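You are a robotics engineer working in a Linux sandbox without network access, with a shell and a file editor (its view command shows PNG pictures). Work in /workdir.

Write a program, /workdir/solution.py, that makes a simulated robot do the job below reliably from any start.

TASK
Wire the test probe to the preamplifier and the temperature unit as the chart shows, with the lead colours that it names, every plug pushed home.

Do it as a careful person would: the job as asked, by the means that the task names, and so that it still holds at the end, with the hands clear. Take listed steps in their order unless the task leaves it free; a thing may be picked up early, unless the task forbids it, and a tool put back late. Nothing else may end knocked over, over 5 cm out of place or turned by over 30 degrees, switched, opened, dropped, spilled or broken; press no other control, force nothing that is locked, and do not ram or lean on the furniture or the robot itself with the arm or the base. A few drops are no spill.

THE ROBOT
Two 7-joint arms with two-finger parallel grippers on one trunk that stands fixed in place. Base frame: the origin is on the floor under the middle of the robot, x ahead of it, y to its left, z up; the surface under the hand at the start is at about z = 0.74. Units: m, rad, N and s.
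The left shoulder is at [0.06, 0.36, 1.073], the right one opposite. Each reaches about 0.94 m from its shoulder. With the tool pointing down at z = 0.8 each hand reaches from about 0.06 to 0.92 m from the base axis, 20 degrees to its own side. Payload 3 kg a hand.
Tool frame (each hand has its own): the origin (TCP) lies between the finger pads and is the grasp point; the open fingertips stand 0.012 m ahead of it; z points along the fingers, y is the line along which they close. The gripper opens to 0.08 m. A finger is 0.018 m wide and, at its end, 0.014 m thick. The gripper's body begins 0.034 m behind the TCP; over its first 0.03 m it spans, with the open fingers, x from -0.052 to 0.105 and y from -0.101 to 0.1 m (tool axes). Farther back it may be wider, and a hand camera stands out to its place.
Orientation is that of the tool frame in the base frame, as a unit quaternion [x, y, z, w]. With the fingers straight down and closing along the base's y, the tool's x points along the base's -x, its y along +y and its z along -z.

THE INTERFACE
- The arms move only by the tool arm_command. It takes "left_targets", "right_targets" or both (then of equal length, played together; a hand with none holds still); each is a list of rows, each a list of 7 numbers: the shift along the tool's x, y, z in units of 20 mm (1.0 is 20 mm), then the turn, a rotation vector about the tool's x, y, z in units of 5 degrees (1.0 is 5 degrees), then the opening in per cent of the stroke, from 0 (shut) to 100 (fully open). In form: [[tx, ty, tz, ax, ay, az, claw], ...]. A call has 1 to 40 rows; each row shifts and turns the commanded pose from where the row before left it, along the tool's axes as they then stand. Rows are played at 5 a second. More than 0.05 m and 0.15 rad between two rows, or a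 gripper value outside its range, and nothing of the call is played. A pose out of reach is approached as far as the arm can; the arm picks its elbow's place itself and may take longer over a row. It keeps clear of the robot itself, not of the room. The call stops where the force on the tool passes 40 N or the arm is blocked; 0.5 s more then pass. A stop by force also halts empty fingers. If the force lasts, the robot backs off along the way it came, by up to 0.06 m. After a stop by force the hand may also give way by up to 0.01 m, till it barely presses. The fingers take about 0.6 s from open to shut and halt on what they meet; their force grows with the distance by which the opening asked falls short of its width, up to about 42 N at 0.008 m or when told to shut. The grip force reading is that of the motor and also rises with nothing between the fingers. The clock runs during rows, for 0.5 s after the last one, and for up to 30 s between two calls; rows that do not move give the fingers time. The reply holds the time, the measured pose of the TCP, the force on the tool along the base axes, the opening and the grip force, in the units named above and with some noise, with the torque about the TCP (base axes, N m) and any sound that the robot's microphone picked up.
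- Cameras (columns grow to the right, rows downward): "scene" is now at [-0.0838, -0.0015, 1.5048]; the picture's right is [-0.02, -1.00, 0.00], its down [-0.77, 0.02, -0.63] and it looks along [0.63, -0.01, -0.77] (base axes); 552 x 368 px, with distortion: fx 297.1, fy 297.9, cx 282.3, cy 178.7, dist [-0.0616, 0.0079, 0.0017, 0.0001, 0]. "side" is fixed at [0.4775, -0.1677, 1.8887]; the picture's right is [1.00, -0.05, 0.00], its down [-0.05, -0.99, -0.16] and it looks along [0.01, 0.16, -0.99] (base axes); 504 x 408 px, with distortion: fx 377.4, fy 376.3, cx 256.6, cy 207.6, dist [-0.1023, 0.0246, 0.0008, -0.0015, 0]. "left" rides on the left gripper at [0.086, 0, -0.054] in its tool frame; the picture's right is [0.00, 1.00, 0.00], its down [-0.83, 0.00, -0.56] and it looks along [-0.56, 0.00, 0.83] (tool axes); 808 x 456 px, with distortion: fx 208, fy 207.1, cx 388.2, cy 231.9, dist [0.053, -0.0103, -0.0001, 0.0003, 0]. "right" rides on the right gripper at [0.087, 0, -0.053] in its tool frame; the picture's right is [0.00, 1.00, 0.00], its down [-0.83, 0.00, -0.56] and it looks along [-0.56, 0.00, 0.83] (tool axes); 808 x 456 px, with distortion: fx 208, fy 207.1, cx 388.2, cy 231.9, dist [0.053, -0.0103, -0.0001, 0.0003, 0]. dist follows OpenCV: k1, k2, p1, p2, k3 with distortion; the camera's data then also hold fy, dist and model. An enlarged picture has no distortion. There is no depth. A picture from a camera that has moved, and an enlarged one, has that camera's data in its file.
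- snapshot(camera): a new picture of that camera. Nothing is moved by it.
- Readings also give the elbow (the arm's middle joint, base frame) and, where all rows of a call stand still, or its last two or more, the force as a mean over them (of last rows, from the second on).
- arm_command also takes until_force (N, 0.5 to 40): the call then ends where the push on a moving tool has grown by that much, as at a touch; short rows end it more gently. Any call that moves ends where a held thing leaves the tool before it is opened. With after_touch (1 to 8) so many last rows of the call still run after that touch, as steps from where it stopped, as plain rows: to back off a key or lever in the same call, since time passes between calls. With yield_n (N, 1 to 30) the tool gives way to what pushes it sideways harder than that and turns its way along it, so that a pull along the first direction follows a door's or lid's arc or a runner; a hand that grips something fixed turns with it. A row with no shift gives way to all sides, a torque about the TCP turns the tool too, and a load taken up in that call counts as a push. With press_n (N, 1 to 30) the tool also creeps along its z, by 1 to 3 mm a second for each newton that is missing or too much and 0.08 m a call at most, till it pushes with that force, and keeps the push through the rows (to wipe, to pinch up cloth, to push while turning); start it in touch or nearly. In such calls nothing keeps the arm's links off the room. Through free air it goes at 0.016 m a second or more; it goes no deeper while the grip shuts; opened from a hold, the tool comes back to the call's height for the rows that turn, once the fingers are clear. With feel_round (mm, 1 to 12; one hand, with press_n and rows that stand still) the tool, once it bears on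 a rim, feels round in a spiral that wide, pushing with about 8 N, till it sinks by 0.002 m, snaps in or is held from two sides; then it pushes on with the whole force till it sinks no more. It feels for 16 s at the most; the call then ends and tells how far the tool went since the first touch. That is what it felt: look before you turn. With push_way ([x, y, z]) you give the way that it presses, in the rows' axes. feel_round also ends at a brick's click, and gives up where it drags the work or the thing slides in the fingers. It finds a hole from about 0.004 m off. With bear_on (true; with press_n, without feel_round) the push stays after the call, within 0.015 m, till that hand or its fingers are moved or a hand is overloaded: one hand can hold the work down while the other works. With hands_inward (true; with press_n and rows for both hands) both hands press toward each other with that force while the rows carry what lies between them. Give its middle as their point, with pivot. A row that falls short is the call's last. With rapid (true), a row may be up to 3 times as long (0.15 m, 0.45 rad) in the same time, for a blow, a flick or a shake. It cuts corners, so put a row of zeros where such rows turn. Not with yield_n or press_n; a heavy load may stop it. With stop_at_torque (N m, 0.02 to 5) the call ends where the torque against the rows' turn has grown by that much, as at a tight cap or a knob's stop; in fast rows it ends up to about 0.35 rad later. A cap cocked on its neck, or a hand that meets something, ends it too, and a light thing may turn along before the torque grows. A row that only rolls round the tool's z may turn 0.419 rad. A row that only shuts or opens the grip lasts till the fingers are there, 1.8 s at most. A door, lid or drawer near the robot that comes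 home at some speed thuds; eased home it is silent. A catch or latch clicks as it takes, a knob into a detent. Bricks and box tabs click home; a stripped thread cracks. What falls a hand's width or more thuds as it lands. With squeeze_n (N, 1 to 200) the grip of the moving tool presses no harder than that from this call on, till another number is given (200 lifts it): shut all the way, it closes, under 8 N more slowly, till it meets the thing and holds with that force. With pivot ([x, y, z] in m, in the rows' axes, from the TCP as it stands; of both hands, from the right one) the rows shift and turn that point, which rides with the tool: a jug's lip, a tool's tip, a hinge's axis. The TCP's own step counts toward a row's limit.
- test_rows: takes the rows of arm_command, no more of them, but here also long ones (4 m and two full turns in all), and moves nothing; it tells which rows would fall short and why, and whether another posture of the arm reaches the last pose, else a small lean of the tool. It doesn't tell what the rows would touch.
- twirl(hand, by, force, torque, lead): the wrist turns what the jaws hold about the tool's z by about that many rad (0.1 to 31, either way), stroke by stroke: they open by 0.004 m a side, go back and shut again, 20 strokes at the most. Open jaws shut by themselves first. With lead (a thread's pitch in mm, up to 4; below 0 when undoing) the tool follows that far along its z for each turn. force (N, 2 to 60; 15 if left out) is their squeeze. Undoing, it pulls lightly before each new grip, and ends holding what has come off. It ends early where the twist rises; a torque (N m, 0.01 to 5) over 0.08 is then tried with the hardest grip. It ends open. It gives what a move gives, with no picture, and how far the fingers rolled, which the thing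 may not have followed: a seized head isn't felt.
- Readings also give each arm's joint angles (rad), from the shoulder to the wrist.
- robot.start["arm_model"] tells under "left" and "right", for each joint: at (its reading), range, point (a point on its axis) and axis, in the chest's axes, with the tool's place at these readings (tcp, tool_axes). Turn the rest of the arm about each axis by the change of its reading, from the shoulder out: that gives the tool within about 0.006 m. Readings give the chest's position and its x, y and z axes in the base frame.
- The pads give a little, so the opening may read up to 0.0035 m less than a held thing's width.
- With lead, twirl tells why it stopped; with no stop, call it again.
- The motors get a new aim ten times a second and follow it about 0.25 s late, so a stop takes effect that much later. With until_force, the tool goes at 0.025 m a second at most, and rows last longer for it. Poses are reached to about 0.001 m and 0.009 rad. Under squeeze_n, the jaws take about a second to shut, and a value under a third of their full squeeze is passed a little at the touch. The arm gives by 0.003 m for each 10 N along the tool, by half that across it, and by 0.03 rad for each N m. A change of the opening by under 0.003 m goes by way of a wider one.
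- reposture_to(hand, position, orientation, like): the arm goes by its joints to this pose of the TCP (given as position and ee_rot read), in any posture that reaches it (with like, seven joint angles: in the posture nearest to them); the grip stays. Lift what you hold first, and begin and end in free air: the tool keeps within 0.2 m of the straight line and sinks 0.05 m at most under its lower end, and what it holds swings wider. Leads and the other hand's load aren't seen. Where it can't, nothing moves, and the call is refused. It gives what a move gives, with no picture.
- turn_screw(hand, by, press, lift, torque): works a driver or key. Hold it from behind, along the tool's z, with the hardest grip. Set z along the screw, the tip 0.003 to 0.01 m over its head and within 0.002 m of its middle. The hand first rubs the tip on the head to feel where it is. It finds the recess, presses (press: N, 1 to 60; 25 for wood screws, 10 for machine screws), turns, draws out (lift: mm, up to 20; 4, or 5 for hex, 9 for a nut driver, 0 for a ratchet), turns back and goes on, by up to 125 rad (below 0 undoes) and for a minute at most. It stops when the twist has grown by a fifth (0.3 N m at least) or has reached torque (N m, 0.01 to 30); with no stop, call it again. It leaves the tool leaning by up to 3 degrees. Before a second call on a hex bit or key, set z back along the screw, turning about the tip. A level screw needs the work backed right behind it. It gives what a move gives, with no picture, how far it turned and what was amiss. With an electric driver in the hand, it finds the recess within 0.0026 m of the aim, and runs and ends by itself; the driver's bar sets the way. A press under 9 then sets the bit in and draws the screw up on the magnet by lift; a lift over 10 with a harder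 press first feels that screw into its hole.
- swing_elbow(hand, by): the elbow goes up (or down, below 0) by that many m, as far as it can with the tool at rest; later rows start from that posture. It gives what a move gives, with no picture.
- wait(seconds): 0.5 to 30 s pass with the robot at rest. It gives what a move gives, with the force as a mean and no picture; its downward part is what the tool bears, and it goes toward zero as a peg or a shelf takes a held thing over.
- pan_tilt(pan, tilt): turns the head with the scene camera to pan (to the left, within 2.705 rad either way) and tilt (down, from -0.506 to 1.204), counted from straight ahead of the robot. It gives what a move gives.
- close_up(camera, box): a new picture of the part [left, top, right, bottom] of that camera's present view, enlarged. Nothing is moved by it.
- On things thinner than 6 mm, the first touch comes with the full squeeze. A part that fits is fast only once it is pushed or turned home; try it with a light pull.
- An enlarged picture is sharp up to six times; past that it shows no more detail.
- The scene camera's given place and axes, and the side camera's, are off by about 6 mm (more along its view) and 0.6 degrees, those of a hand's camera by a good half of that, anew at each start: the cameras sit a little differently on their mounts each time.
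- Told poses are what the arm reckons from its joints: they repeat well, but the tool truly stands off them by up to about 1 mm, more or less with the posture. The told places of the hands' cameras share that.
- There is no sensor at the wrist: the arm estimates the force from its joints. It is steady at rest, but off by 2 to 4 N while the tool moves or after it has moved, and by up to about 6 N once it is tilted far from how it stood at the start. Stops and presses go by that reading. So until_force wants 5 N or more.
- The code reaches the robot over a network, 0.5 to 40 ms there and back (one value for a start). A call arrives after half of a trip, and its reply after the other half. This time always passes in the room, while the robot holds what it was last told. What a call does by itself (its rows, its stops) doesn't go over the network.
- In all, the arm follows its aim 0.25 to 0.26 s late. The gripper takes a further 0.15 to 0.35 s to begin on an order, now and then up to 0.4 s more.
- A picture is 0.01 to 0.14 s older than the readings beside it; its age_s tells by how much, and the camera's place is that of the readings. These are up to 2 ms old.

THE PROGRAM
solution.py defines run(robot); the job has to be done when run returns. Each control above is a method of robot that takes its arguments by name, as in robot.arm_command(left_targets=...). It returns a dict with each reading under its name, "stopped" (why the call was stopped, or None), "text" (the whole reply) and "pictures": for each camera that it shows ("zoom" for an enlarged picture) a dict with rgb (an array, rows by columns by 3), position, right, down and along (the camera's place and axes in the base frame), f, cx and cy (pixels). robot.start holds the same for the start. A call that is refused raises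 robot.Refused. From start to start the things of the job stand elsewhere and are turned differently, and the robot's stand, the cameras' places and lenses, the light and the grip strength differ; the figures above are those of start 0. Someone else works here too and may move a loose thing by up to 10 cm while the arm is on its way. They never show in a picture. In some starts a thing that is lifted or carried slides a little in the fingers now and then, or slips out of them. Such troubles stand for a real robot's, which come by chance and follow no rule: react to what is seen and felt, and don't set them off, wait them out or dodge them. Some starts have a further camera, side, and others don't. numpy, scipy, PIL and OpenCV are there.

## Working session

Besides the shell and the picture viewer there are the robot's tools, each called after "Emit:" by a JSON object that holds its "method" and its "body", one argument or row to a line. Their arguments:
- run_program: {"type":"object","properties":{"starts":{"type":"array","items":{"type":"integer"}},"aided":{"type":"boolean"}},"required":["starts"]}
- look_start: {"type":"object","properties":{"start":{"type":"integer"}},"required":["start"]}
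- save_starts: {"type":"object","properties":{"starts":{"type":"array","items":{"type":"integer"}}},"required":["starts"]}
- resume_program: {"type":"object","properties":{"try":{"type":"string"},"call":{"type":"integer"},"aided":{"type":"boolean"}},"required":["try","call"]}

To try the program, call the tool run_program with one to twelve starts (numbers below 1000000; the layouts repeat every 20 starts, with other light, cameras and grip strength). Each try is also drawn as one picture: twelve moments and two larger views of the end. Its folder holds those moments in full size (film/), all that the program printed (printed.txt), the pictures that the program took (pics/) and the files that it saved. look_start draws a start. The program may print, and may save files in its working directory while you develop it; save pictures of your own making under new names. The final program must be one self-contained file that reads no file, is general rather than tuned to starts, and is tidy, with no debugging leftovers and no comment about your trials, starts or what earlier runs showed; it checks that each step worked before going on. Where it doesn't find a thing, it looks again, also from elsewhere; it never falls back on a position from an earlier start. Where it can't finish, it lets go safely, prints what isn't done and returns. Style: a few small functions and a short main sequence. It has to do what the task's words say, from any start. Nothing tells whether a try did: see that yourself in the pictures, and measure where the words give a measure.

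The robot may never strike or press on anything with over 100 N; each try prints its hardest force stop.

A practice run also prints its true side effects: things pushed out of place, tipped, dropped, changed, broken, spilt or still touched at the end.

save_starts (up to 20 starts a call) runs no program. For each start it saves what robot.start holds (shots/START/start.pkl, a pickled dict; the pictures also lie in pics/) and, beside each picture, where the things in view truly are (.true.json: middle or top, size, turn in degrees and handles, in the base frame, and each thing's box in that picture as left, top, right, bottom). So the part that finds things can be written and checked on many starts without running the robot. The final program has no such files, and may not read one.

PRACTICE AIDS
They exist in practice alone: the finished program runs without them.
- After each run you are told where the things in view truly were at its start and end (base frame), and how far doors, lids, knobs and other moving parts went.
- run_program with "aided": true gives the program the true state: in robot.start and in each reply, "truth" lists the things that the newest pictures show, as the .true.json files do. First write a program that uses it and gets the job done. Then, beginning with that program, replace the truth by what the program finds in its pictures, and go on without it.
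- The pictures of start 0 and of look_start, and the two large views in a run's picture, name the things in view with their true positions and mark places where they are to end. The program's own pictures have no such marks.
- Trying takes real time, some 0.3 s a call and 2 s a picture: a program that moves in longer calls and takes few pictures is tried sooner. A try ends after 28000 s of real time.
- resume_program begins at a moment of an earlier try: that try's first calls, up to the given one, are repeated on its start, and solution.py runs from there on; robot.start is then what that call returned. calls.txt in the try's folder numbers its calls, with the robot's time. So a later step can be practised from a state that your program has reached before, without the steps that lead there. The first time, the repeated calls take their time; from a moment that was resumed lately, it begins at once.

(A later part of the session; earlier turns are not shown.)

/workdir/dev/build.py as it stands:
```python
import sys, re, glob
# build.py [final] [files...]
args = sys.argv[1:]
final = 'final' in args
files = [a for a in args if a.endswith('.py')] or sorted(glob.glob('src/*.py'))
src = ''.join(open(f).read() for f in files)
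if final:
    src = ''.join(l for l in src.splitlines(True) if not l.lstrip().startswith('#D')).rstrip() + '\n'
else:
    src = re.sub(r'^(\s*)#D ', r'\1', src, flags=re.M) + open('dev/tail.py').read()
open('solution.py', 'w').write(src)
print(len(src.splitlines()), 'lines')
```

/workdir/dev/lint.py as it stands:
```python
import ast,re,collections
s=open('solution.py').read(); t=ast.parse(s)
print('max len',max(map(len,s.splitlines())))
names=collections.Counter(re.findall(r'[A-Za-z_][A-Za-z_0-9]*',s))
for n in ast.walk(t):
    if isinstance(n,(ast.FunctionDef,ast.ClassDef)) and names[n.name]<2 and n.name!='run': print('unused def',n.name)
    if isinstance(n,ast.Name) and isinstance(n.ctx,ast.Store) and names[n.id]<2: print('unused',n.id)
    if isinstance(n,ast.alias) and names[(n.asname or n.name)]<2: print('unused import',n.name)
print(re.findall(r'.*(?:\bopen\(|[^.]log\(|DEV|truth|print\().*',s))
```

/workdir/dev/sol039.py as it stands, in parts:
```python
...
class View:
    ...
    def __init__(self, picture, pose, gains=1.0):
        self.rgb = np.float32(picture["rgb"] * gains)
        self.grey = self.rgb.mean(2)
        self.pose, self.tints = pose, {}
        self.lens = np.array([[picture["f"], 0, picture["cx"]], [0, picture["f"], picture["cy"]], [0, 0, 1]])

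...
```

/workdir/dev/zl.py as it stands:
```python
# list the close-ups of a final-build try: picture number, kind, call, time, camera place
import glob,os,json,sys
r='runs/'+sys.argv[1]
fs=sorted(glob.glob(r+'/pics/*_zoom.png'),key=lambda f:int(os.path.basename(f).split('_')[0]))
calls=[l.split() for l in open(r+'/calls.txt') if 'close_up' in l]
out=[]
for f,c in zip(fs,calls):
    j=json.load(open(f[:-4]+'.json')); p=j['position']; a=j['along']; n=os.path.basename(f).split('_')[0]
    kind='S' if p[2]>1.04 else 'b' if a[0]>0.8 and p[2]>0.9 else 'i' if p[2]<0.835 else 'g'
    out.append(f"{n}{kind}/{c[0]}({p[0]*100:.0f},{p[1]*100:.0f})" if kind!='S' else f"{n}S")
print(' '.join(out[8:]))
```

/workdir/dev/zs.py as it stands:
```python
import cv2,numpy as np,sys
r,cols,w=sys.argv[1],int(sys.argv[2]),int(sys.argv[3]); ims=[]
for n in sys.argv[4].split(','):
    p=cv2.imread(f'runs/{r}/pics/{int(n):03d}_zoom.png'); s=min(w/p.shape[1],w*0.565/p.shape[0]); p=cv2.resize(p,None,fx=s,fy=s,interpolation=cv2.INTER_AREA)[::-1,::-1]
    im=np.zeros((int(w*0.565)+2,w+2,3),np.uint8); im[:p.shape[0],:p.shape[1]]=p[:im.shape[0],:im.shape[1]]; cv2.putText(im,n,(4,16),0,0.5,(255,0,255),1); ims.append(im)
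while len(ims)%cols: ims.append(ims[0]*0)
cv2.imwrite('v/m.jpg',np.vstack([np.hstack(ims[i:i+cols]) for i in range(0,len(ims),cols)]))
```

```bash
cd /workdir && python3 dev/zl.py 044_start88 | tr '\n' ' ' | cut -c300-3300
```

```text
,0) 305i/267(55,-0) 334S 339S 348g/308(50,-39) 350i/310(50,-39) 365b/323(52,5) 369i/327(55,5) 393S 398S 406g/363(43,12) 409i/365(43,12) 417b/373(51,14) 419b/375(47,14) 421g/377(45,32) 426i/381(47,30) 451S 456S 465g/419(48,-3) 472S 477S 485g/439(40,-10) 509S 514S 523g/474(46,10) 525i/476(46,10) 539g/489(49,41) 543i/493(52,39) 570S 575S 583g/532(41,27) 590S 595S 603g/552(33,27) 621S 626S 634g/582(46,11) 636i/584(46,12) 645b/592(52,-5) 649i/596(55,-5) 673g/620(49,38) 676g/623(47,36) 679g/626(47,36) 691S 696S 703b/649(52,0) 717b/662(52,0) 721i/666(55,0) 743S 749S 756b/700(52,0) 770b/713(52,0) 774i/717(55,-0) 799S 804S 812g/755(51,9) 820S 825S 832b/774(52,0) 846b/787(52,0) 850i/791(55,-0) 872S 877S 885g/826(54,8) 892S 897S 905g/846(53,8) 915S 920S 928g/868(53,8) 935S 940S 947b/887(52,-0) 961b/900(52,0) 965i/904(55,0) 989S 994S 999S 1004S 1011b/950(52,0) 1025b/963(52,0) 1029i/967(55,0) 1055S 1060S 1065S 1070S 1078g/1015(42,-2) 1085S 1090S 1098g/1035(66,3) 1105S 1110S 1115S 1120S 1127b/1064(52,0) 1141b/1077(52,-0) 1145i/1081(55,-0) 1168S 1173S 1181g/1117(58,3) 1188S 1193S 1201g/1137(57,3) 1209S 1214S 1222g/1157(58,2) 1229S 1234S 1242g/1177(58,3) 1249S 1254S 1262g/1197(58,3) 1269S 1274S 1282g/1217(52,8) 1289S 1294S 1302g/1237(58,3) 1309S 1315S 1322b/1256(52,0) 1335b/1269(52,0) 1339i/1273(55,0) 1361S 1366S 1373b/1306(52,0) 1386b/1319(52,0) 1390i/1323(55,0) 1417S 1422S 1430g/1362(46,10) 1437S 1442S 1450g/1382(44,5) 1457S 1462S 1469S 1474S 1482g/1414(47,9) 1489S 1494S 1502g/1434(44,6) 1509S 1514S 1522g/1454(54,7) 
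```

```bash
cd /workdir && python3 dev/zs.py 044_start88 4 480 691,743,799,820,872,935,989,1055,1105,1168,1361,1417
```

```text
(no output)
```

View /workdir/v/m.jpg

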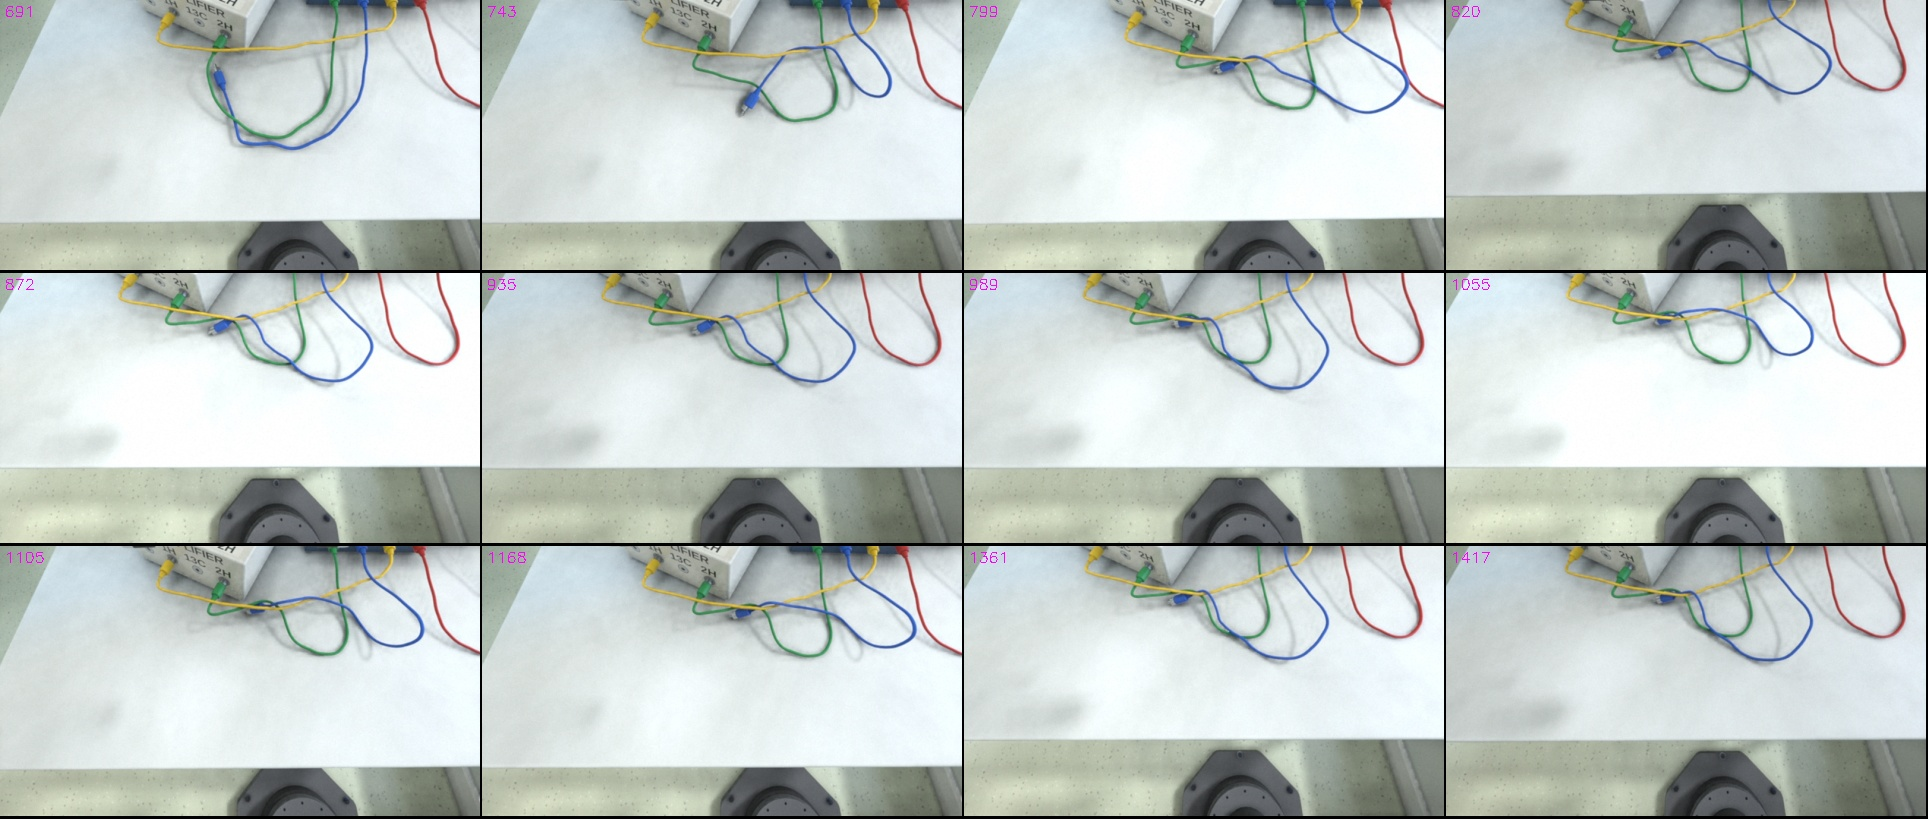

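```bash
cd /workdir && python3 dev/build.py && cat dev/sq.sh
```

```text
1416 lines
#!/bin/bash
# sq.sh run [start]: short story of moves
for d in runs/$1_start${2:-*}; do echo "== $d $(tail -1 $d/printed.txt | cut -c1-100)"; grep -E "CHOOSE|SNAG|FELT|REDISCOVER|REPOSTURE|Error|passed|heard" $d/log.txt | grep -v "heard=[^ ]*snap" | sed -E 's/ p-?0.0 r-?0.0//g; s/0\.7480 //g; s/0\.7422 //; s/ skew 0(\.0)?//; s/ clutter 0.0 / /; s/ err=.*w=/ w=/; s/ q=\[[^]]*\]//; s/the force on the tool changed.*/force/; s/ 0\.78[0-9]+ y[-0-9.]+\)/)/; s/([0-9]\.[0-9]{3})[0-9]/\1/g' | cut -c1-${W:-130}; done
```

Emit:
{"method": "run_program", "body": {
  "starts": [92,94,96,97,98,100,102,104,105,106,108,109]
}}

```text
start 92: the program ran to its end; ended at 844 s after 497 calls; force stops 0; side effects: none; picture: runs/057_start92/film.png
truly, at the start (base frame, m): blue lead middle [0.435, 0.377, 0.742]; blue plug middle [0.576, 0.411, 0.748], turned -103.0 degrees; blue plug middle [0.546, 0.284, 0.748], turned -103.0 degrees; red lead middle [0.484, 0.193, 0.743]; red plug middle [0.623, 0.237, 0.748], turned -99.0 degrees; red plug middle [0.601, 0.107, 0.748], turned -99.0 degrees; yellow lead middle [0.494, -0.062, 0.743]; yellow plug middle [0.605, 0.029, 0.748], turned -83.0 degrees; yellow plug middle [0.637, -0.1, 0.748], turned -77.0 degrees; green lead middle [0.445, -0.072, 0.743]; green plug middle [0.581, -0.028, 0.748], turned -97.0 degrees; green plug middle [0.567, -0.146, 0.748], turned -95.0 degrees; temperature unit middle [0.789, -0.161, 0.793], turned -87.0 degrees; preamplifier middle [0.792, 0.307, 0.793], turned -85.0 degrees
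truly, at the end (base frame, m): blue lead middle [0.585, 0.152, 0.758]; blue plug middle [0.703, 0.073, 0.784], turned 94.0 degrees; blue plug middle [0.704, 0.275, 0.785], turned -85.0 degrees; red lead middle [0.589, -0.101, 0.77]; red plug middle [0.707, -0.027, 0.785], turned -86.0 degrees; red plug middle [0.697, -0.131, 0.785], turned 93.0 degrees; yellow lead middle [0.595, 0.169, 0.763]; yellow plug middle [0.7, 0.324, 0.785], turned -85.0 degrees; yellow plug middle [0.705, 0.024, 0.785], turned -88.0 degrees; green lead middle [0.578, 0.164, 0.778]; green plug middle [0.7, 0.123, 0.785], turned 93.0 degrees; green plug middle [0.709, 0.225, 0.785], turned -85.0 degrees
wired 8 moves 0 snags

start 94: the program ran to its end; ended at 938 s after 540 calls; force stops 0; side effects: none; picture: runs/057_start94/film.png
truly, at the start (base frame, m): blue lead middle [0.372, 0.184, 0.743]; blue plug middle [0.5, 0.254, 0.748], turned -88.0 degrees; blue plug middle [0.504, 0.122, 0.748], turned -88.0 degrees; red lead middle [0.394, 0.029, 0.743]; red plug middle [0.54, 0.022, 0.748], turned -119.0 degrees; red plug middle [0.475, -0.093, 0.748], turned -119.0 degrees; yellow lead middle [0.421, -0.184, 0.743]; yellow plug middle [0.554, -0.124, 0.748], turned -93.0 degrees; yellow plug middle [0.547, -0.256, 0.748], turned -93.0 degrees; green lead middle [0.454, -0.389, 0.743]; green plug middle [0.597, -0.362, 0.748], turned -106.0 degrees; green plug middle [0.561, -0.489, 0.748], turned -106.0 degrees; preamplifier middle [0.696, 0.12, 0.793], turned -87.0 degrees; test probe middle [0.677, -0.139, 0.88], turned -90.0 degrees; wiring chart middle [0.899, 0.14, 0.903], turned -90.0 degrees; temperature unit middle [0.722, -0.349, 0.793], turned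 -91.0 degrees
truly, at the end (base frame, m): blue lead middle [0.478, -0.005, 0.76]; blue plug middle [0.607, 0.09, 0.785], turned -87.0 degrees; blue plug middle [0.592, -0.115, 0.785], turned -90.0 degrees; red lead middle [0.489, -0.263, 0.775]; red plug middle [0.633, -0.312, 0.785], turned -91.0 degrees; red plug middle [0.592, -0.215, 0.784], turned 84.0 degrees; yellow lead middle [0.493, -0.019, 0.766]; yellow plug middle [0.592, -0.165, 0.785], turned 90.0 degrees; yellow plug middle [0.604, 0.14, 0.785], turned 93.0 degrees; green lead middle [0.475, -0.007, 0.757]; green plug middle [0.61, 0.04, 0.785], turned -87.0 degrees; green plug middle [0.591, -0.065, 0.785], turned -89.0 degrees; temperature unit middle [0.722, -0.349, 0.793], turned -91.0 degrees
wired 9 moves 0 snags

start 96: the program ran to its end; ended at 837 s after 499 calls; force stops 0; side effects: none; picture: runs/057_start96/film.png
truly, at the start (base frame, m): blue lead middle [0.507, 0.13, 0.743]; blue plug middle [0.607, 0.236, 0.748], turned -70.0 degrees; blue plug middle [0.652, 0.112, 0.748], turned -70.0 degrees; red lead middle [0.495, -0.024, 0.744]; red plug middle [0.632, 0.022, 0.748], turned -98.0 degrees; red plug middle [0.614, -0.108, 0.748], turned -101.0 degrees; yellow lead middle [0.492, -0.109, 0.743]; yellow plug middle [0.631, -0.063, 0.748], turned -99.0 degrees; yellow plug middle [0.61, -0.194, 0.748], turned -99.0 degrees; green lead middle [0.49, -0.466, 0.743]; green plug middle [0.564, -0.341, 0.748], turned -58.0 degrees; green plug middle [0.635, -0.452, 0.748], turned -58.0 degrees; preamplifier middle [0.786, 0.123, 0.793], turned -88.0 degrees; temperature unit middle [0.794, -0.353, 0.793], turned -87.0 degrees; test probe middle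 [0.797, -0.13, 0.88], turned -92.0 degrees; wiring chart middle [0.998, 0.178, 0.903], turned -90.0 degrees
truly, at the end (base frame, m): blue lead middle [0.582, -0.003, 0.762]; blue plug middle [0.697, 0.095, 0.785], turned -89.0 degrees; blue plug middle [0.713, -0.102, 0.785], turned -92.0 degrees; red lead middle [0.58, -0.26, 0.759]; red plug middle [0.71, -0.202, 0.785], turned -92.0 degrees; red plug middle [0.702, -0.323, 0.785], turned -87.0 degrees; yellow lead middle [0.597, 0.0, 0.76]; yellow plug middle [0.711, -0.152, 0.785], turned -92.0 degrees; yellow plug middle [0.695, 0.145, 0.785], turned 92.0 degrees; green lead middle [0.579, -0.01, 0.76]; green plug middle [0.698, 0.045, 0.785], turned -89.0 degrees; green plug middle [0.714, -0.053, 0.785], turned -91.0 degrees
wired 8 moves 0 snags

start 97: the program ran to its end; ended at 972 s after 559 calls; force stops 0; side effects: none; picture: runs/057_start97/film.png
truly, at the start (base frame, m): blue lead middle [0.372, 0.27, 0.743]; blue plug middle [0.502, 0.335, 0.748], turned -90.0 degrees; blue plug middle [0.502, 0.204, 0.748], turned -90.0 degrees; red lead middle [0.403, -0.012, 0.743]; red plug middle [0.486, 0.111, 0.748], turned -53.0 degrees; red plug middle [0.542, 0.004, 0.748], turned -59.0 degrees; yellow lead middle [0.397, -0.071, 0.746]; yellow plug middle [0.538, -0.064, 0.748], turned -112.0 degrees; yellow plug middle [0.497, -0.178, 0.748], turned -117.0 degrees; green lead middle [0.385, -0.21, 0.743]; green plug middle [0.503, -0.13, 0.748], turned -87.0 degrees; green plug middle [0.524, -0.262, 0.748], turned -85.0 degrees; temperature unit middle [0.698, -0.257, 0.793], turned -92.0 degrees; test probe middle [0.706, -0.03, 0.88], turned -92.0 degrees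; preamplifier middle [0.691, 0.215, 0.793], turned -90.0 degrees
truly, at the end (base frame, m): blue lead middle [0.488, 0.093, 0.759]; blue plug middle [0.601, 0.19, 0.785], turned -90.0 degrees; blue plug middle [0.622, -0.002, 0.785], turned -93.0 degrees; red lead middle [0.488, -0.143, 0.772]; red plug middle [0.61, -0.218, 0.785], turned -92.0 degrees; red plug middle [0.618, -0.102, 0.785], turned 87.0 degrees; yellow lead middle [0.5, 0.096, 0.765]; yellow plug middle [0.601, 0.239, 0.786], turned -89.0 degrees; yellow plug middle [0.62, -0.052, 0.785], turned -92.0 degrees; green lead middle [0.487, 0.088, 0.758]; green plug middle [0.601, 0.14, 0.785], turned -90.0 degrees; green plug middle [0.624, 0.048, 0.785], turned -92.0 degrees; temperature unit middle [0.698, -0.257, 0.793], turned -92.0 degrees
wired 10 moves 1 snags

start 98: the program ran to its end; ended at 906 s after 554 calls; force stops 0; side effects: none; picture: runs/057_start98/film.png
truly, at the start (base frame, m): blue lead middle [0.358, 0.134, 0.743]; blue plug middle [0.469, 0.228, 0.748], turned -77.0 degrees; blue plug middle [0.499, 0.1, 0.748], turned -77.0 degrees; red lead middle [0.347, -0.106, 0.743]; red plug middle [0.476, -0.039, 0.748], turned -89.0 degrees; red plug middle [0.477, -0.171, 0.748], turned -89.0 degrees; yellow lead middle [0.39, -0.174, 0.744]; yellow plug middle [0.527, -0.124, 0.748], turned -98.0 degrees; yellow plug middle [0.51, -0.256, 0.748], turned -97.0 degrees; green lead middle [0.33, -0.358, 0.742]; green plug middle [0.438, -0.261, 0.748], turned -75.0 degrees; green plug middle [0.472, -0.387, 0.748], turned -75.0 degrees; preamplifier middle [0.689, 0.136, 0.793], turned -86.0 degrees; temperature unit middle [0.73, -0.383,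 0.793], turned -114.0 degrees; test probe middle [0.693, -0.125, 0.88], turned -82.0 degrees; wiring chart middle [0.896, 0.141, 0.903], turned -91.0 degrees
truly, at the end (base frame, m): blue lead middle [0.484, -0.012, 0.758]; blue plug middle [0.601, 0.104, 0.785], turned -86.0 degrees; blue plug middle [0.605, -0.113, 0.785], turned -82.0 degrees; red lead middle [0.543, -0.215, 0.759]; red plug middle [0.662, -0.314, 0.785], turned -114.0 degrees; red plug middle [0.62, -0.212, 0.785], turned -81.0 degrees; yellow lead middle [0.505, -0.007, 0.761]; yellow plug middle [0.613, -0.162, 0.785], turned -82.0 degrees; yellow plug middle [0.597, 0.154, 0.785], turned 95.0 degrees; green lead middle [0.475, -0.015, 0.76]; green plug middle [0.604, 0.055, 0.785], turned -87.0 degrees; green plug middle [0.598, -0.063, 0.785], turned -81.0 degrees; temperature unit middle [0.73, -0.383, 0.793], turned -114.0 degrees
wired 10 moves 1 snags

start 100: the program ran to its end; ended at 829 s after 499 calls; force stops 0; side effects: none; picture: runs/057_start100/film.png
truly, at the start (base frame, m): blue lead middle [0.381, 0.192, 0.743]; blue plug middle [0.485, 0.294, 0.748], turned -73.0 degrees; blue plug middle [0.525, 0.168, 0.748], turned -73.0 degrees; red lead middle [0.399, 0.036, 0.743]; red plug middle [0.539, 0.076, 0.748], turned -101.0 degrees; red plug middle [0.513, -0.054, 0.748], turned -102.0 degrees; yellow lead middle [0.362, -0.055, 0.744]; yellow plug middle [0.497, -0.01, 0.748], turned -100.0 degrees; yellow plug middle [0.484, -0.141, 0.748], turned -99.0 degrees; green lead middle [0.413, -0.199, 0.743]; green plug middle [0.562, -0.177, 0.748], turned -113.0 degrees; green plug middle [0.511, -0.298, 0.748], turned -113.0 degrees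; preamplifier middle [0.699, 0.181, 0.793], turned -82.0 degrees; wiring chart middle [0.899, 0.19, 0.903], turned -90.0 degrees; temperature unit middle [0.724, -0.322, 0.793], turned -105.0 degrees; test probe middle [0.707, -0.088, 0.88], turned -85.0 degrees
truly, at the end (base frame, m): blue lead middle [0.496, 0.027, 0.758]; blue plug middle [0.613, 0.144, 0.785], turned -82.0 degrees; blue plug middle [0.62, -0.071, 0.785], turned -85.0 degrees; red lead middle [0.512, -0.223, 0.759]; red plug middle [0.629, -0.17, 0.785], turned -85.0 degrees; red plug middle [0.646, -0.265, 0.785], turned -104.0 degrees; yellow lead middle [0.512, 0.027, 0.759]; yellow plug middle [0.606, 0.193, 0.785], turned -82.0 degrees; yellow plug middle [0.625, -0.12, 0.785], turned -85.0 degrees; green lead middle [0.492, 0.017, 0.761]; green plug middle [0.62, 0.094, 0.785], turned -82.0 degrees; green plug middle [0.615, -0.021, 0.785], turned -85.0 degrees; temperature unit middle [0.724, -0.322, 0.793], turned -105.0 degrees
wired 8 moves 0 snags

start 102: the program ran to its end; ended at 1371 s after 851 calls; force stops 0; side effects: none; picture: runs/057_start102/film.png
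truly, at the start (base frame, m): blue lead middle [0.311, 0.259, 0.743]; blue plug middle [0.447, 0.31, 0.748], turned -96.0 degrees; blue plug middle [0.433, 0.179, 0.748], turned -96.0 degrees; red lead middle [0.384, 0.001, 0.744]; red plug middle [0.526, 0.049, 0.748], turned -97.0 degrees; red plug middle [0.497, -0.087, 0.748], turned -100.0 degrees; yellow lead middle [0.378, -0.137, 0.743]; yellow plug middle [0.48, -0.031, 0.748], turned -72.0 degrees; yellow plug middle [0.522, -0.161, 0.748], turned -72.0 degrees; green lead middle [0.319, -0.238, 0.744]; green plug middle [0.463, -0.218, 0.748], turned -109.0 degrees; green plug middle [0.421, -0.343, 0.748], turned -110.0 degrees; preamplifier middle [0.643, 0.243, 0.793], turned -81.0 degrees; temperature unit middle [0.668, -0.257, 0.793], turned -98.0 degrees; wiring chart middle [0.847, 0.207, 0.903], turned -91.0 degrees; test probe middle [0.664, -0.012, 0.88], turned -91.0 degrees
truly, at the end (base frame, m): blue lead middle [0.446, 0.098, 0.757]; blue plug middle [0.558, 0.203, 0.785], turned -81.0 degrees; blue plug middle [0.579, 0.015, 0.784], turned -92.0 degrees; red lead middle [0.453, -0.141, 0.759]; red plug middle [0.577, -0.085, 0.784], turned -91.0 degrees; red plug middle [0.583, -0.21, 0.785], turned -97.0 degrees; yellow lead middle [0.453, 0.103, 0.761]; yellow plug middle [0.55, 0.253, 0.785], turned -80.0 degrees; yellow plug middle [0.578, -0.034, 0.785], turned -93.0 degrees; green lead middle [0.448, 0.086, 0.764]; green plug middle [0.58, 0.065, 0.785], turned 89.0 degrees; green plug middle [0.566, 0.154, 0.785], turned 99.0 degrees; preamplifier middle [0.644, 0.243, 0.793], turned -81.0 degrees; temperature unit middle [0.668, -0.257, 0.793], turned -98.0 degrees
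wired 18 moves 6 snags

start 104: the program ran to its end; ended at 1253 s after 712 calls; force stops 0; side effects: none; picture: runs/057_start104/film.png
truly, at the start (base frame, m): blue lead middle [0.38, 0.239, 0.743]; blue plug middle [0.504, 0.314, 0.748], turned -86.0 degrees; blue plug middle [0.514, 0.183, 0.748], turned -86.0 degrees; red lead middle [0.408, -0.072, 0.743]; red plug middle [0.535, -0.001, 0.748], turned -88.0 degrees; red plug middle [0.54, -0.133, 0.748], turned -88.0 degrees; yellow lead middle [0.391, -0.161, 0.744]; yellow plug middle [0.513, -0.081, 0.748], turned -83.0 degrees; yellow plug middle [0.527, -0.212, 0.748], turned -84.0 degrees; green lead middle [0.343, -0.339, 0.743]; green plug middle [0.483, -0.302, 0.748], turned -102.0 degrees; green plug middle [0.456, -0.431, 0.748], turned -102.0 degrees; temperature unit middle [0.646, -0.33, 0.793], turned -95.0 degrees; preamplifier middle [0.646, 0.173, 0.793], turned -95.0 degrees; wiring chart middle [0.844, 0.148, 0.903], turned -89.0 degrees; test probe middle [0.655, -0.085, 0.88], turned -90.0 degrees
truly, at the end (base frame, m): blue lead middle [0.443, 0.046, 0.756]; blue plug middle [0.554, 0.156, 0.785], turned -95.0 degrees; blue plug middle [0.569, -0.059, 0.784], turned -91.0 degrees; red lead middle [0.438, -0.219, 0.759]; red plug middle [0.57, -0.16, 0.785], turned -91.0 degrees; red plug middle [0.559, -0.287, 0.785], turned -95.0 degrees; yellow lead middle [0.465, 0.047, 0.763]; yellow plug middle [0.57, -0.11, 0.785], turned 90.0 degrees; yellow plug middle [0.559, 0.206, 0.785], turned -94.0 degrees; green lead middle [0.466, 0.015, 0.788]; green plug middle [0.57, -0.01, 0.785], turned -90.0 degrees; green plug middle [0.549, 0.106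, 0.784], turned -94.0 degrees; temperature unit middle [0.646, -0.33, 0.793], turned -95.0 degrees
wired 14 moves 1 snags

start 105: the program ran to its end; ended at 823 s after 503 calls; force stops 0; side effects: none; picture: runs/057_start105/film.png
truly, at the start (base frame, m): blue lead middle [0.413, 0.264, 0.743]; blue plug middle [0.505, 0.377, 0.748], turned -66.0 degrees; blue plug middle [0.558, 0.256, 0.748], turned -66.0 degrees; red lead middle [0.378, 0.07, 0.743]; red plug middle [0.469, 0.163, 0.748], turned -80.0 degrees; red plug middle [0.538, 0.036, 0.748], turned -81.0 degrees; yellow lead middle [0.389, 0.066, 0.744]; yellow plug middle [0.533, 0.082, 0.748], turned -110.0 degrees; yellow plug middle [0.489, -0.042, 0.748], turned -111.0 degrees; green lead middle [0.391, -0.22, 0.743]; green plug middle [0.523, -0.158, 0.748], turned -92.0 degrees; green plug middle [0.519, -0.29, 0.748], turned -92.0 degrees; preamplifier middle [0.691, 0.264, 0.793], turned -93.0 degrees; temperature unit middle [0.716, -0.231, 0.793], turned -104.0 degrees; test probe middle [0.68, 0.017, 0.88], turned -88.0 degrees; wiring chart middle [0.887, 0.309, 0.903], turned -89.0 degrees
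truly, at the end (base frame, m): blue lead middle [0.475, 0.145, 0.758]; blue plug middle [0.599, 0.244, 0.785], turned -93.0 degrees; blue plug middle [0.593, 0.039, 0.785], turned -88.0 degrees; red lead middle [0.503, -0.127, 0.77]; red plug middle [0.597, -0.061, 0.785], turned -87.0 degrees; red plug middle [0.636, -0.175, 0.785], turned 76.0 degrees; yellow lead middle [0.496, 0.139, 0.76]; yellow plug middle [0.602, 0.294, 0.785], turned 87.0 degrees; yellow plug middle [0.595, -0.011, 0.785], turned -88.0 degrees; green lead middle [0.467, 0.144, 0.759]; green plug middle [0.597, 0.194, 0.784], turned -93.0 degrees; green plug middle [0.591, 0.089, 0.785], turned -88.0 degrees; preamplifier middle [0.691, 0.264, 0.793], turned -93.0 degrees
wired 8 moves 0 snags

start 106: the program ran to its end; ended at 919 s after 553 calls; force stops 0; side effects: none; picture: runs/057_start106/film.png
truly, at the start (base frame, m): blue lead middle [0.379, 0.308, 0.743]; blue plug middle [0.49, 0.402, 0.748], turned -77.0 degrees; blue plug middle [0.52, 0.274, 0.748], turned -77.0 degrees; red lead middle [0.382, 0.103, 0.743]; red plug middle [0.501, 0.187, 0.748], turned -82.0 degrees; red plug middle [0.52, 0.056, 0.748], turned -82.0 degrees; yellow lead middle [0.324, 0.01, 0.744]; yellow plug middle [0.439, 0.099, 0.748], turned -78.0 degrees; yellow plug middle [0.464, -0.029, 0.748], turned -79.0 degrees; green lead middle [0.306, -0.263, 0.743]; green plug middle [0.42, -0.174, 0.748], turned -79.0 degrees; green plug middle [0.446, -0.303, 0.748], turned -79.0 degrees; preamplifier middle [0.64, 0.276, 0.793], turned -89.0 degrees; wiring chart middle [0.844, 0.294, 0.903], turned -91.0 degrees; temperature unit middle [0.697, -0.225, 0.793],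 turned -109.0 degrees; test probe middle [0.651, 0.013, 0.88], turned -94.0 degrees
truly, at the end (base frame, m): blue lead middle [0.437, 0.147, 0.759]; blue plug middle [0.55, 0.25, 0.785], turned -89.0 degrees; blue plug middle [0.568, 0.044, 0.785], turned -94.0 degrees; red lead middle [0.47, -0.108, 0.758]; red plug middle [0.561, -0.056, 0.785], turned -94.0 degrees; red plug middle [0.624, -0.162, 0.785], turned -109.0 degrees; yellow lead middle [0.451, 0.147, 0.759]; yellow plug middle [0.549, 0.3, 0.785], turned -88.0 degrees; yellow plug middle [0.564, -0.006, 0.785], turned -95.0 degrees; green lead middle [0.434, 0.132, 0.764]; green plug middle [0.571, 0.093, 0.785], turned 86.0 degrees; green plug middle [0.549, 0.2, 0.785], turned 91.0 degrees; preamplifier middle [0.64, 0.276, 0.793], turned -89.0 degrees
wired 9 moves 0 snags

start 108: the program ran to its end; ended at 826 s after 502 calls; force stops 0; side effects: none; picture: runs/057_start108/film.png
truly, at the start (base frame, m): blue lead middle [0.4, 0.164, 0.744]; blue plug middle [0.533, 0.2, 0.748], turned -104.0 degrees; blue plug middle [0.521, 0.072, 0.748], turned -103.0 degrees; red lead middle [0.484, 0.158, 0.743]; red plug middle [0.619, 0.208, 0.748], turned -100.0 degrees; red plug middle [0.605, 0.076, 0.748], turned -96.0 degrees; yellow lead middle [0.441, -0.039, 0.743]; yellow plug middle [0.572, 0.025, 0.748], turned -91.0 degrees; yellow plug middle [0.57, -0.107, 0.748], turned -91.0 degrees; green lead middle [0.471, -0.335, 0.743]; green plug middle [0.575, -0.232, 0.748], turned -72.0 degrees; green plug middle [0.615, -0.357, 0.748], turned -72.0 degrees; preamplifier middle [0.754, 0.231, 0.793], turned -87.0 degrees; temperature unit middle [0.813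, -0.252, 0.793], turned -89.0 degrees; test probe middle [0.766, -0.03, 0.88], turned -92.0 degrees; wiring chart middle [0.949, 0.24, 0.903], turned -90.0 degrees
truly, at the end (base frame, m): blue lead middle [0.577, 0.098, 0.76]; blue plug middle [0.682, -0.002, 0.785], turned -92.0 degrees; blue plug middle [0.665, 0.201, 0.785], turned -86.0 degrees; red lead middle [0.575, -0.167, 0.759]; red plug middle [0.679, -0.102, 0.785], turned -92.0 degrees; red plug middle [0.722, -0.218, 0.785], turned -89.0 degrees; yellow lead middle [0.564, 0.1, 0.762]; yellow plug middle [0.662, 0.251, 0.785], turned -87.0 degrees; yellow plug middle [0.68, -0.052, 0.785], turned -92.0 degrees; green lead middle [0.576, 0.133, 0.772]; green plug middle [0.667, 0.152, 0.784], turned -87.0 degrees; green plug middle [0.683, 0.048, 0.785], turned -92.0 degrees
wired 8 moves 0 snags

start 109: the program ran to its end; ended at 927 s after 557 calls; force stops 0; side effects: none; picture: runs/057_start109/film.png
truly, at the start (base frame, m): blue lead middle [0.356, 0.175, 0.743]; blue plug middle [0.493, 0.222, 0.748], turned -98.0 degrees; blue plug middle [0.475, 0.091, 0.748], turned -98.0 degrees; red lead middle [0.324, -0.054, 0.744]; red plug middle [0.461, 0.022, 0.748], turned -85.0 degrees; red plug middle [0.446, -0.124, 0.748], turned -88.0 degrees; yellow lead middle [0.357, -0.168, 0.743]; yellow plug middle [0.448, -0.053, 0.748], turned -68.0 degrees; yellow plug middle [0.502, -0.175, 0.748], turned -65.0 degrees; green lead middle [0.341, -0.392, 0.743]; green plug middle [0.483, -0.361, 0.748], turned -105.0 degrees; green plug middle [0.45, -0.488, 0.748], turned -105.0 degrees; temperature unit middle [0.656, -0.36, 0.793], turned -93.0 degrees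; test probe middle [0.646, -0.115, 0.88], turned -86.0 degrees; preamplifier middle [0.636, 0.139, 0.793], turned -84.0 degrees; wiring chart middle [0.835, 0.148, 0.903], turned -89.0 degrees
truly, at the end (base frame, m): blue lead middle [0.433, 0.0, 0.758]; blue plug middle [0.549, 0.105, 0.785], turned -84.0 degrees; blue plug middle [0.56, -0.095, 0.785], turned -87.0 degrees; red lead middle [0.44, -0.263, 0.76]; red plug middle [0.566, -0.195, 0.785], turned -87.0 degrees; red plug middle [0.567, -0.321, 0.785], turned -93.0 degrees; yellow lead middle [0.448, 0.003, 0.76]; yellow plug middle [0.563, -0.145, 0.785], turned -87.0 degrees; yellow plug middle [0.544, 0.154, 0.785], turned 96.0 degrees; green lead middle [0.428, -0.008, 0.76]; green plug middle [0.554, 0.055, 0.784], turned -84.0 degrees; green plug middle [0.557, -0.045, 0.785], turned -86.0 degrees; temperature unit middle [0.656, -0.36, 0.793], turned -93.0 degrees
wired 10 moves 1 snags
```

```bash
cd /workdir; grep -h SNARE runs/057_*/log.txt | sed 's/.*SNARE -\?1 //' | sort | uniq -c; grep -h "SLIP" runs/057_*/log.txt; grep -h TAIL runs/057_*/log.txt | sed 's/np.float32//g' | tr -d '()[],' | awk '{m=$3>$4?$3:$4; print m}' | sort -n | head -3; for s in 102 104; do dev/sq.sh 057 $s | grep -v REPO; done; grep -h SNAG runs/057_start{97,98,109}/log.txt
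```

```text
    240 [0, 0, 0, 0]
0.4966582
0.5384866
0.55585694
== runs/057_start102 wired 18 moves 6 snags
[60] CHOOSE -0.584 right LONG red (0.495 -0.087 y-9.2) (0.597 -0.211)
[116] CHOOSE -9.053 right plug red (0.455 -0.119 y2.5) (0.592 -0.084)
[167] CHOOSE 0.221 right plug blue (0.433 0.179 y-5.9) (0.594 0.014)
[224] CHOOSE -9.079 left plug blue (0.471 0.173 y24.2) (0.573 0.206)
[278] CHOOSE 0.407 left plug yellow (0.476 -0.032 y20.2) (0.565 0.256)
[336] CHOOSE -9.011 left plug yellow (0.450 0.105 y2.8) (0.593 -0.035)
[398] CHOOSE 2.431 right cable0.065 green (0.359 -0.321 0.742 y-20.1) None
[434] CHOOSE 1.061 left plug green (0.449 0.077 y-34.8) (0.581 0.157)
[494] CHOOSE -7.004 left LONG green (0.419 -0.074 y-48.4) skew 30 clutter 0.043 (0.595 0.065)
[501] SNAG another lead is in the way of the fingers
[515] CHOOSE -5.014 left LONG green (0.420 -0.078 y-44.2) skew 30 clutter 0.027 (0.595 0.065)
[522] SNAG another lead is in the way of the fingers
[536] CHOOSE -4.392 right cable0.065 green (0.378 -0.019 0.742 y-51.3) None
[543] SNAG the cable is no longer there
[557] CHOOSE -2.589 right cable0.095 green (0.355 -0.005 y-36.8) None
[564] SNAG another lead is in the way of the fingers
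[578] CHOOSE -2.027 left RESTART green (0.567 0.154) (0.581 0.157 0.786 y9.7)
[586]    t=930.9 l (0.537 0.149 0.793 y9.3 p23.3 r-0.2) w=0.014  heard=pop
[633] CHOOSE -1.873 left LONG green (0.420 0.212 y57.3) skew -15 clutter 0.086 (0.595 0.065)
[640] SNAG another lead is in the way of the fingers
[654] CHOOSE 0.030 left LONG green (0.420 0.212 y57.7) skew -15 clutter 0.077 (0.595 0.065)
[661] SNAG another lead is in the way of the fingers
[675] CHOOSE 2.472 left RESTART green (0.567 0.154) clutter 0.034 (0.582 0.157 0.785 y9.6)
[683]    t=1072.2 l (0.537 0.149 0.793 y9.2 p23.0 r0.2) w=0.015  heard=pop
[743] CHOOSE 6.15 right RESTART green (0.566 0.154) (0.581 0.156 0.785 y9.6)
[751]    t=1193.0 r (0.536 0.149 0.791 y10.0 p22.9 r-0.3) w=0.014  heard=pop
[797] CHOOSE -3.850 right LONG green (0.453 -0.149 y-48.2) skew 15 (0.595 0.065)
== runs/057_start104 wired 14 moves 1 snags
[58] CHOOSE -0.948 right plug red (0.535 -0.136 y1.7) (0.573 -0.288)
[121] CHOOSE -6.713 right cable0.085 red (0.308 -0.211 y55.8) None
[152] CHOOSE -8.561 right plug red (0.501 -0.154 y-9.3) (0.583 -0.160)
[204] CHOOSE 0.080 left plug blue (0.501 0.313 y4.7) (0.568 0.154)
[261] CHOOSE -8.984 right plug blue (0.471 0.028 y-10.5) (0.583 -0.060)
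[311] CHOOSE 2.204 right cable0.065 yellow (0.458 -0.217 0.742 y1.6) None
[347] CHOOSE 0.823 left plug yellow (0.477 0.058 y33.2) skew -30 (0.573 0.204)
[378] FELT eft joints allow a turn about the tool's z of: [5.411, -1.571]
heard: snap
[402] CHOOSE -4.630 left cable0.125 yellow (0.344 0.033 y-42.9) None
[433] CHOOSE -7.984 right plug yellow (0.484 0.066 y-2.1) (0.582 -0.109)
[485] CHOOSE 2.313 right cable0.065 green (0.388 -0.418 0.742 y-12.1) None
[521] CHOOSE 0.974 left plug green (0.471 0.070 y41.3) (0.564 0.104)
[579] CHOOSE -4.747 left cable0.105 green (0.351 0.008 y-43.3) clutter 0.006 None
[612] CHOOSE -7.536 right LONG green (0.465 0.198 y-33.4) skew 30 clutter 0.003 (0.583 -0.010)
[638] SNAG there is no room for the hand
[652] CHOOSE -7.530 right LONG green (0.394 -0.123 y-40.5) (0.583 -0.009)
[397] SNAG something is in the way of the fingers
[341] SNAG another lead is in the way of the fingers
[346] SNAG another lead is in the way of the fingers
```

```bash
cd /workdir && cp -r src dev/src_v12 && python3 dev/build.py final && python3 dev/lint.py; cp solution.py dev/sol057.py; python3 dev/build.py
```

```text
1328 lines
max len 120
['        print("Not done:", snag)']
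1416 lines
```

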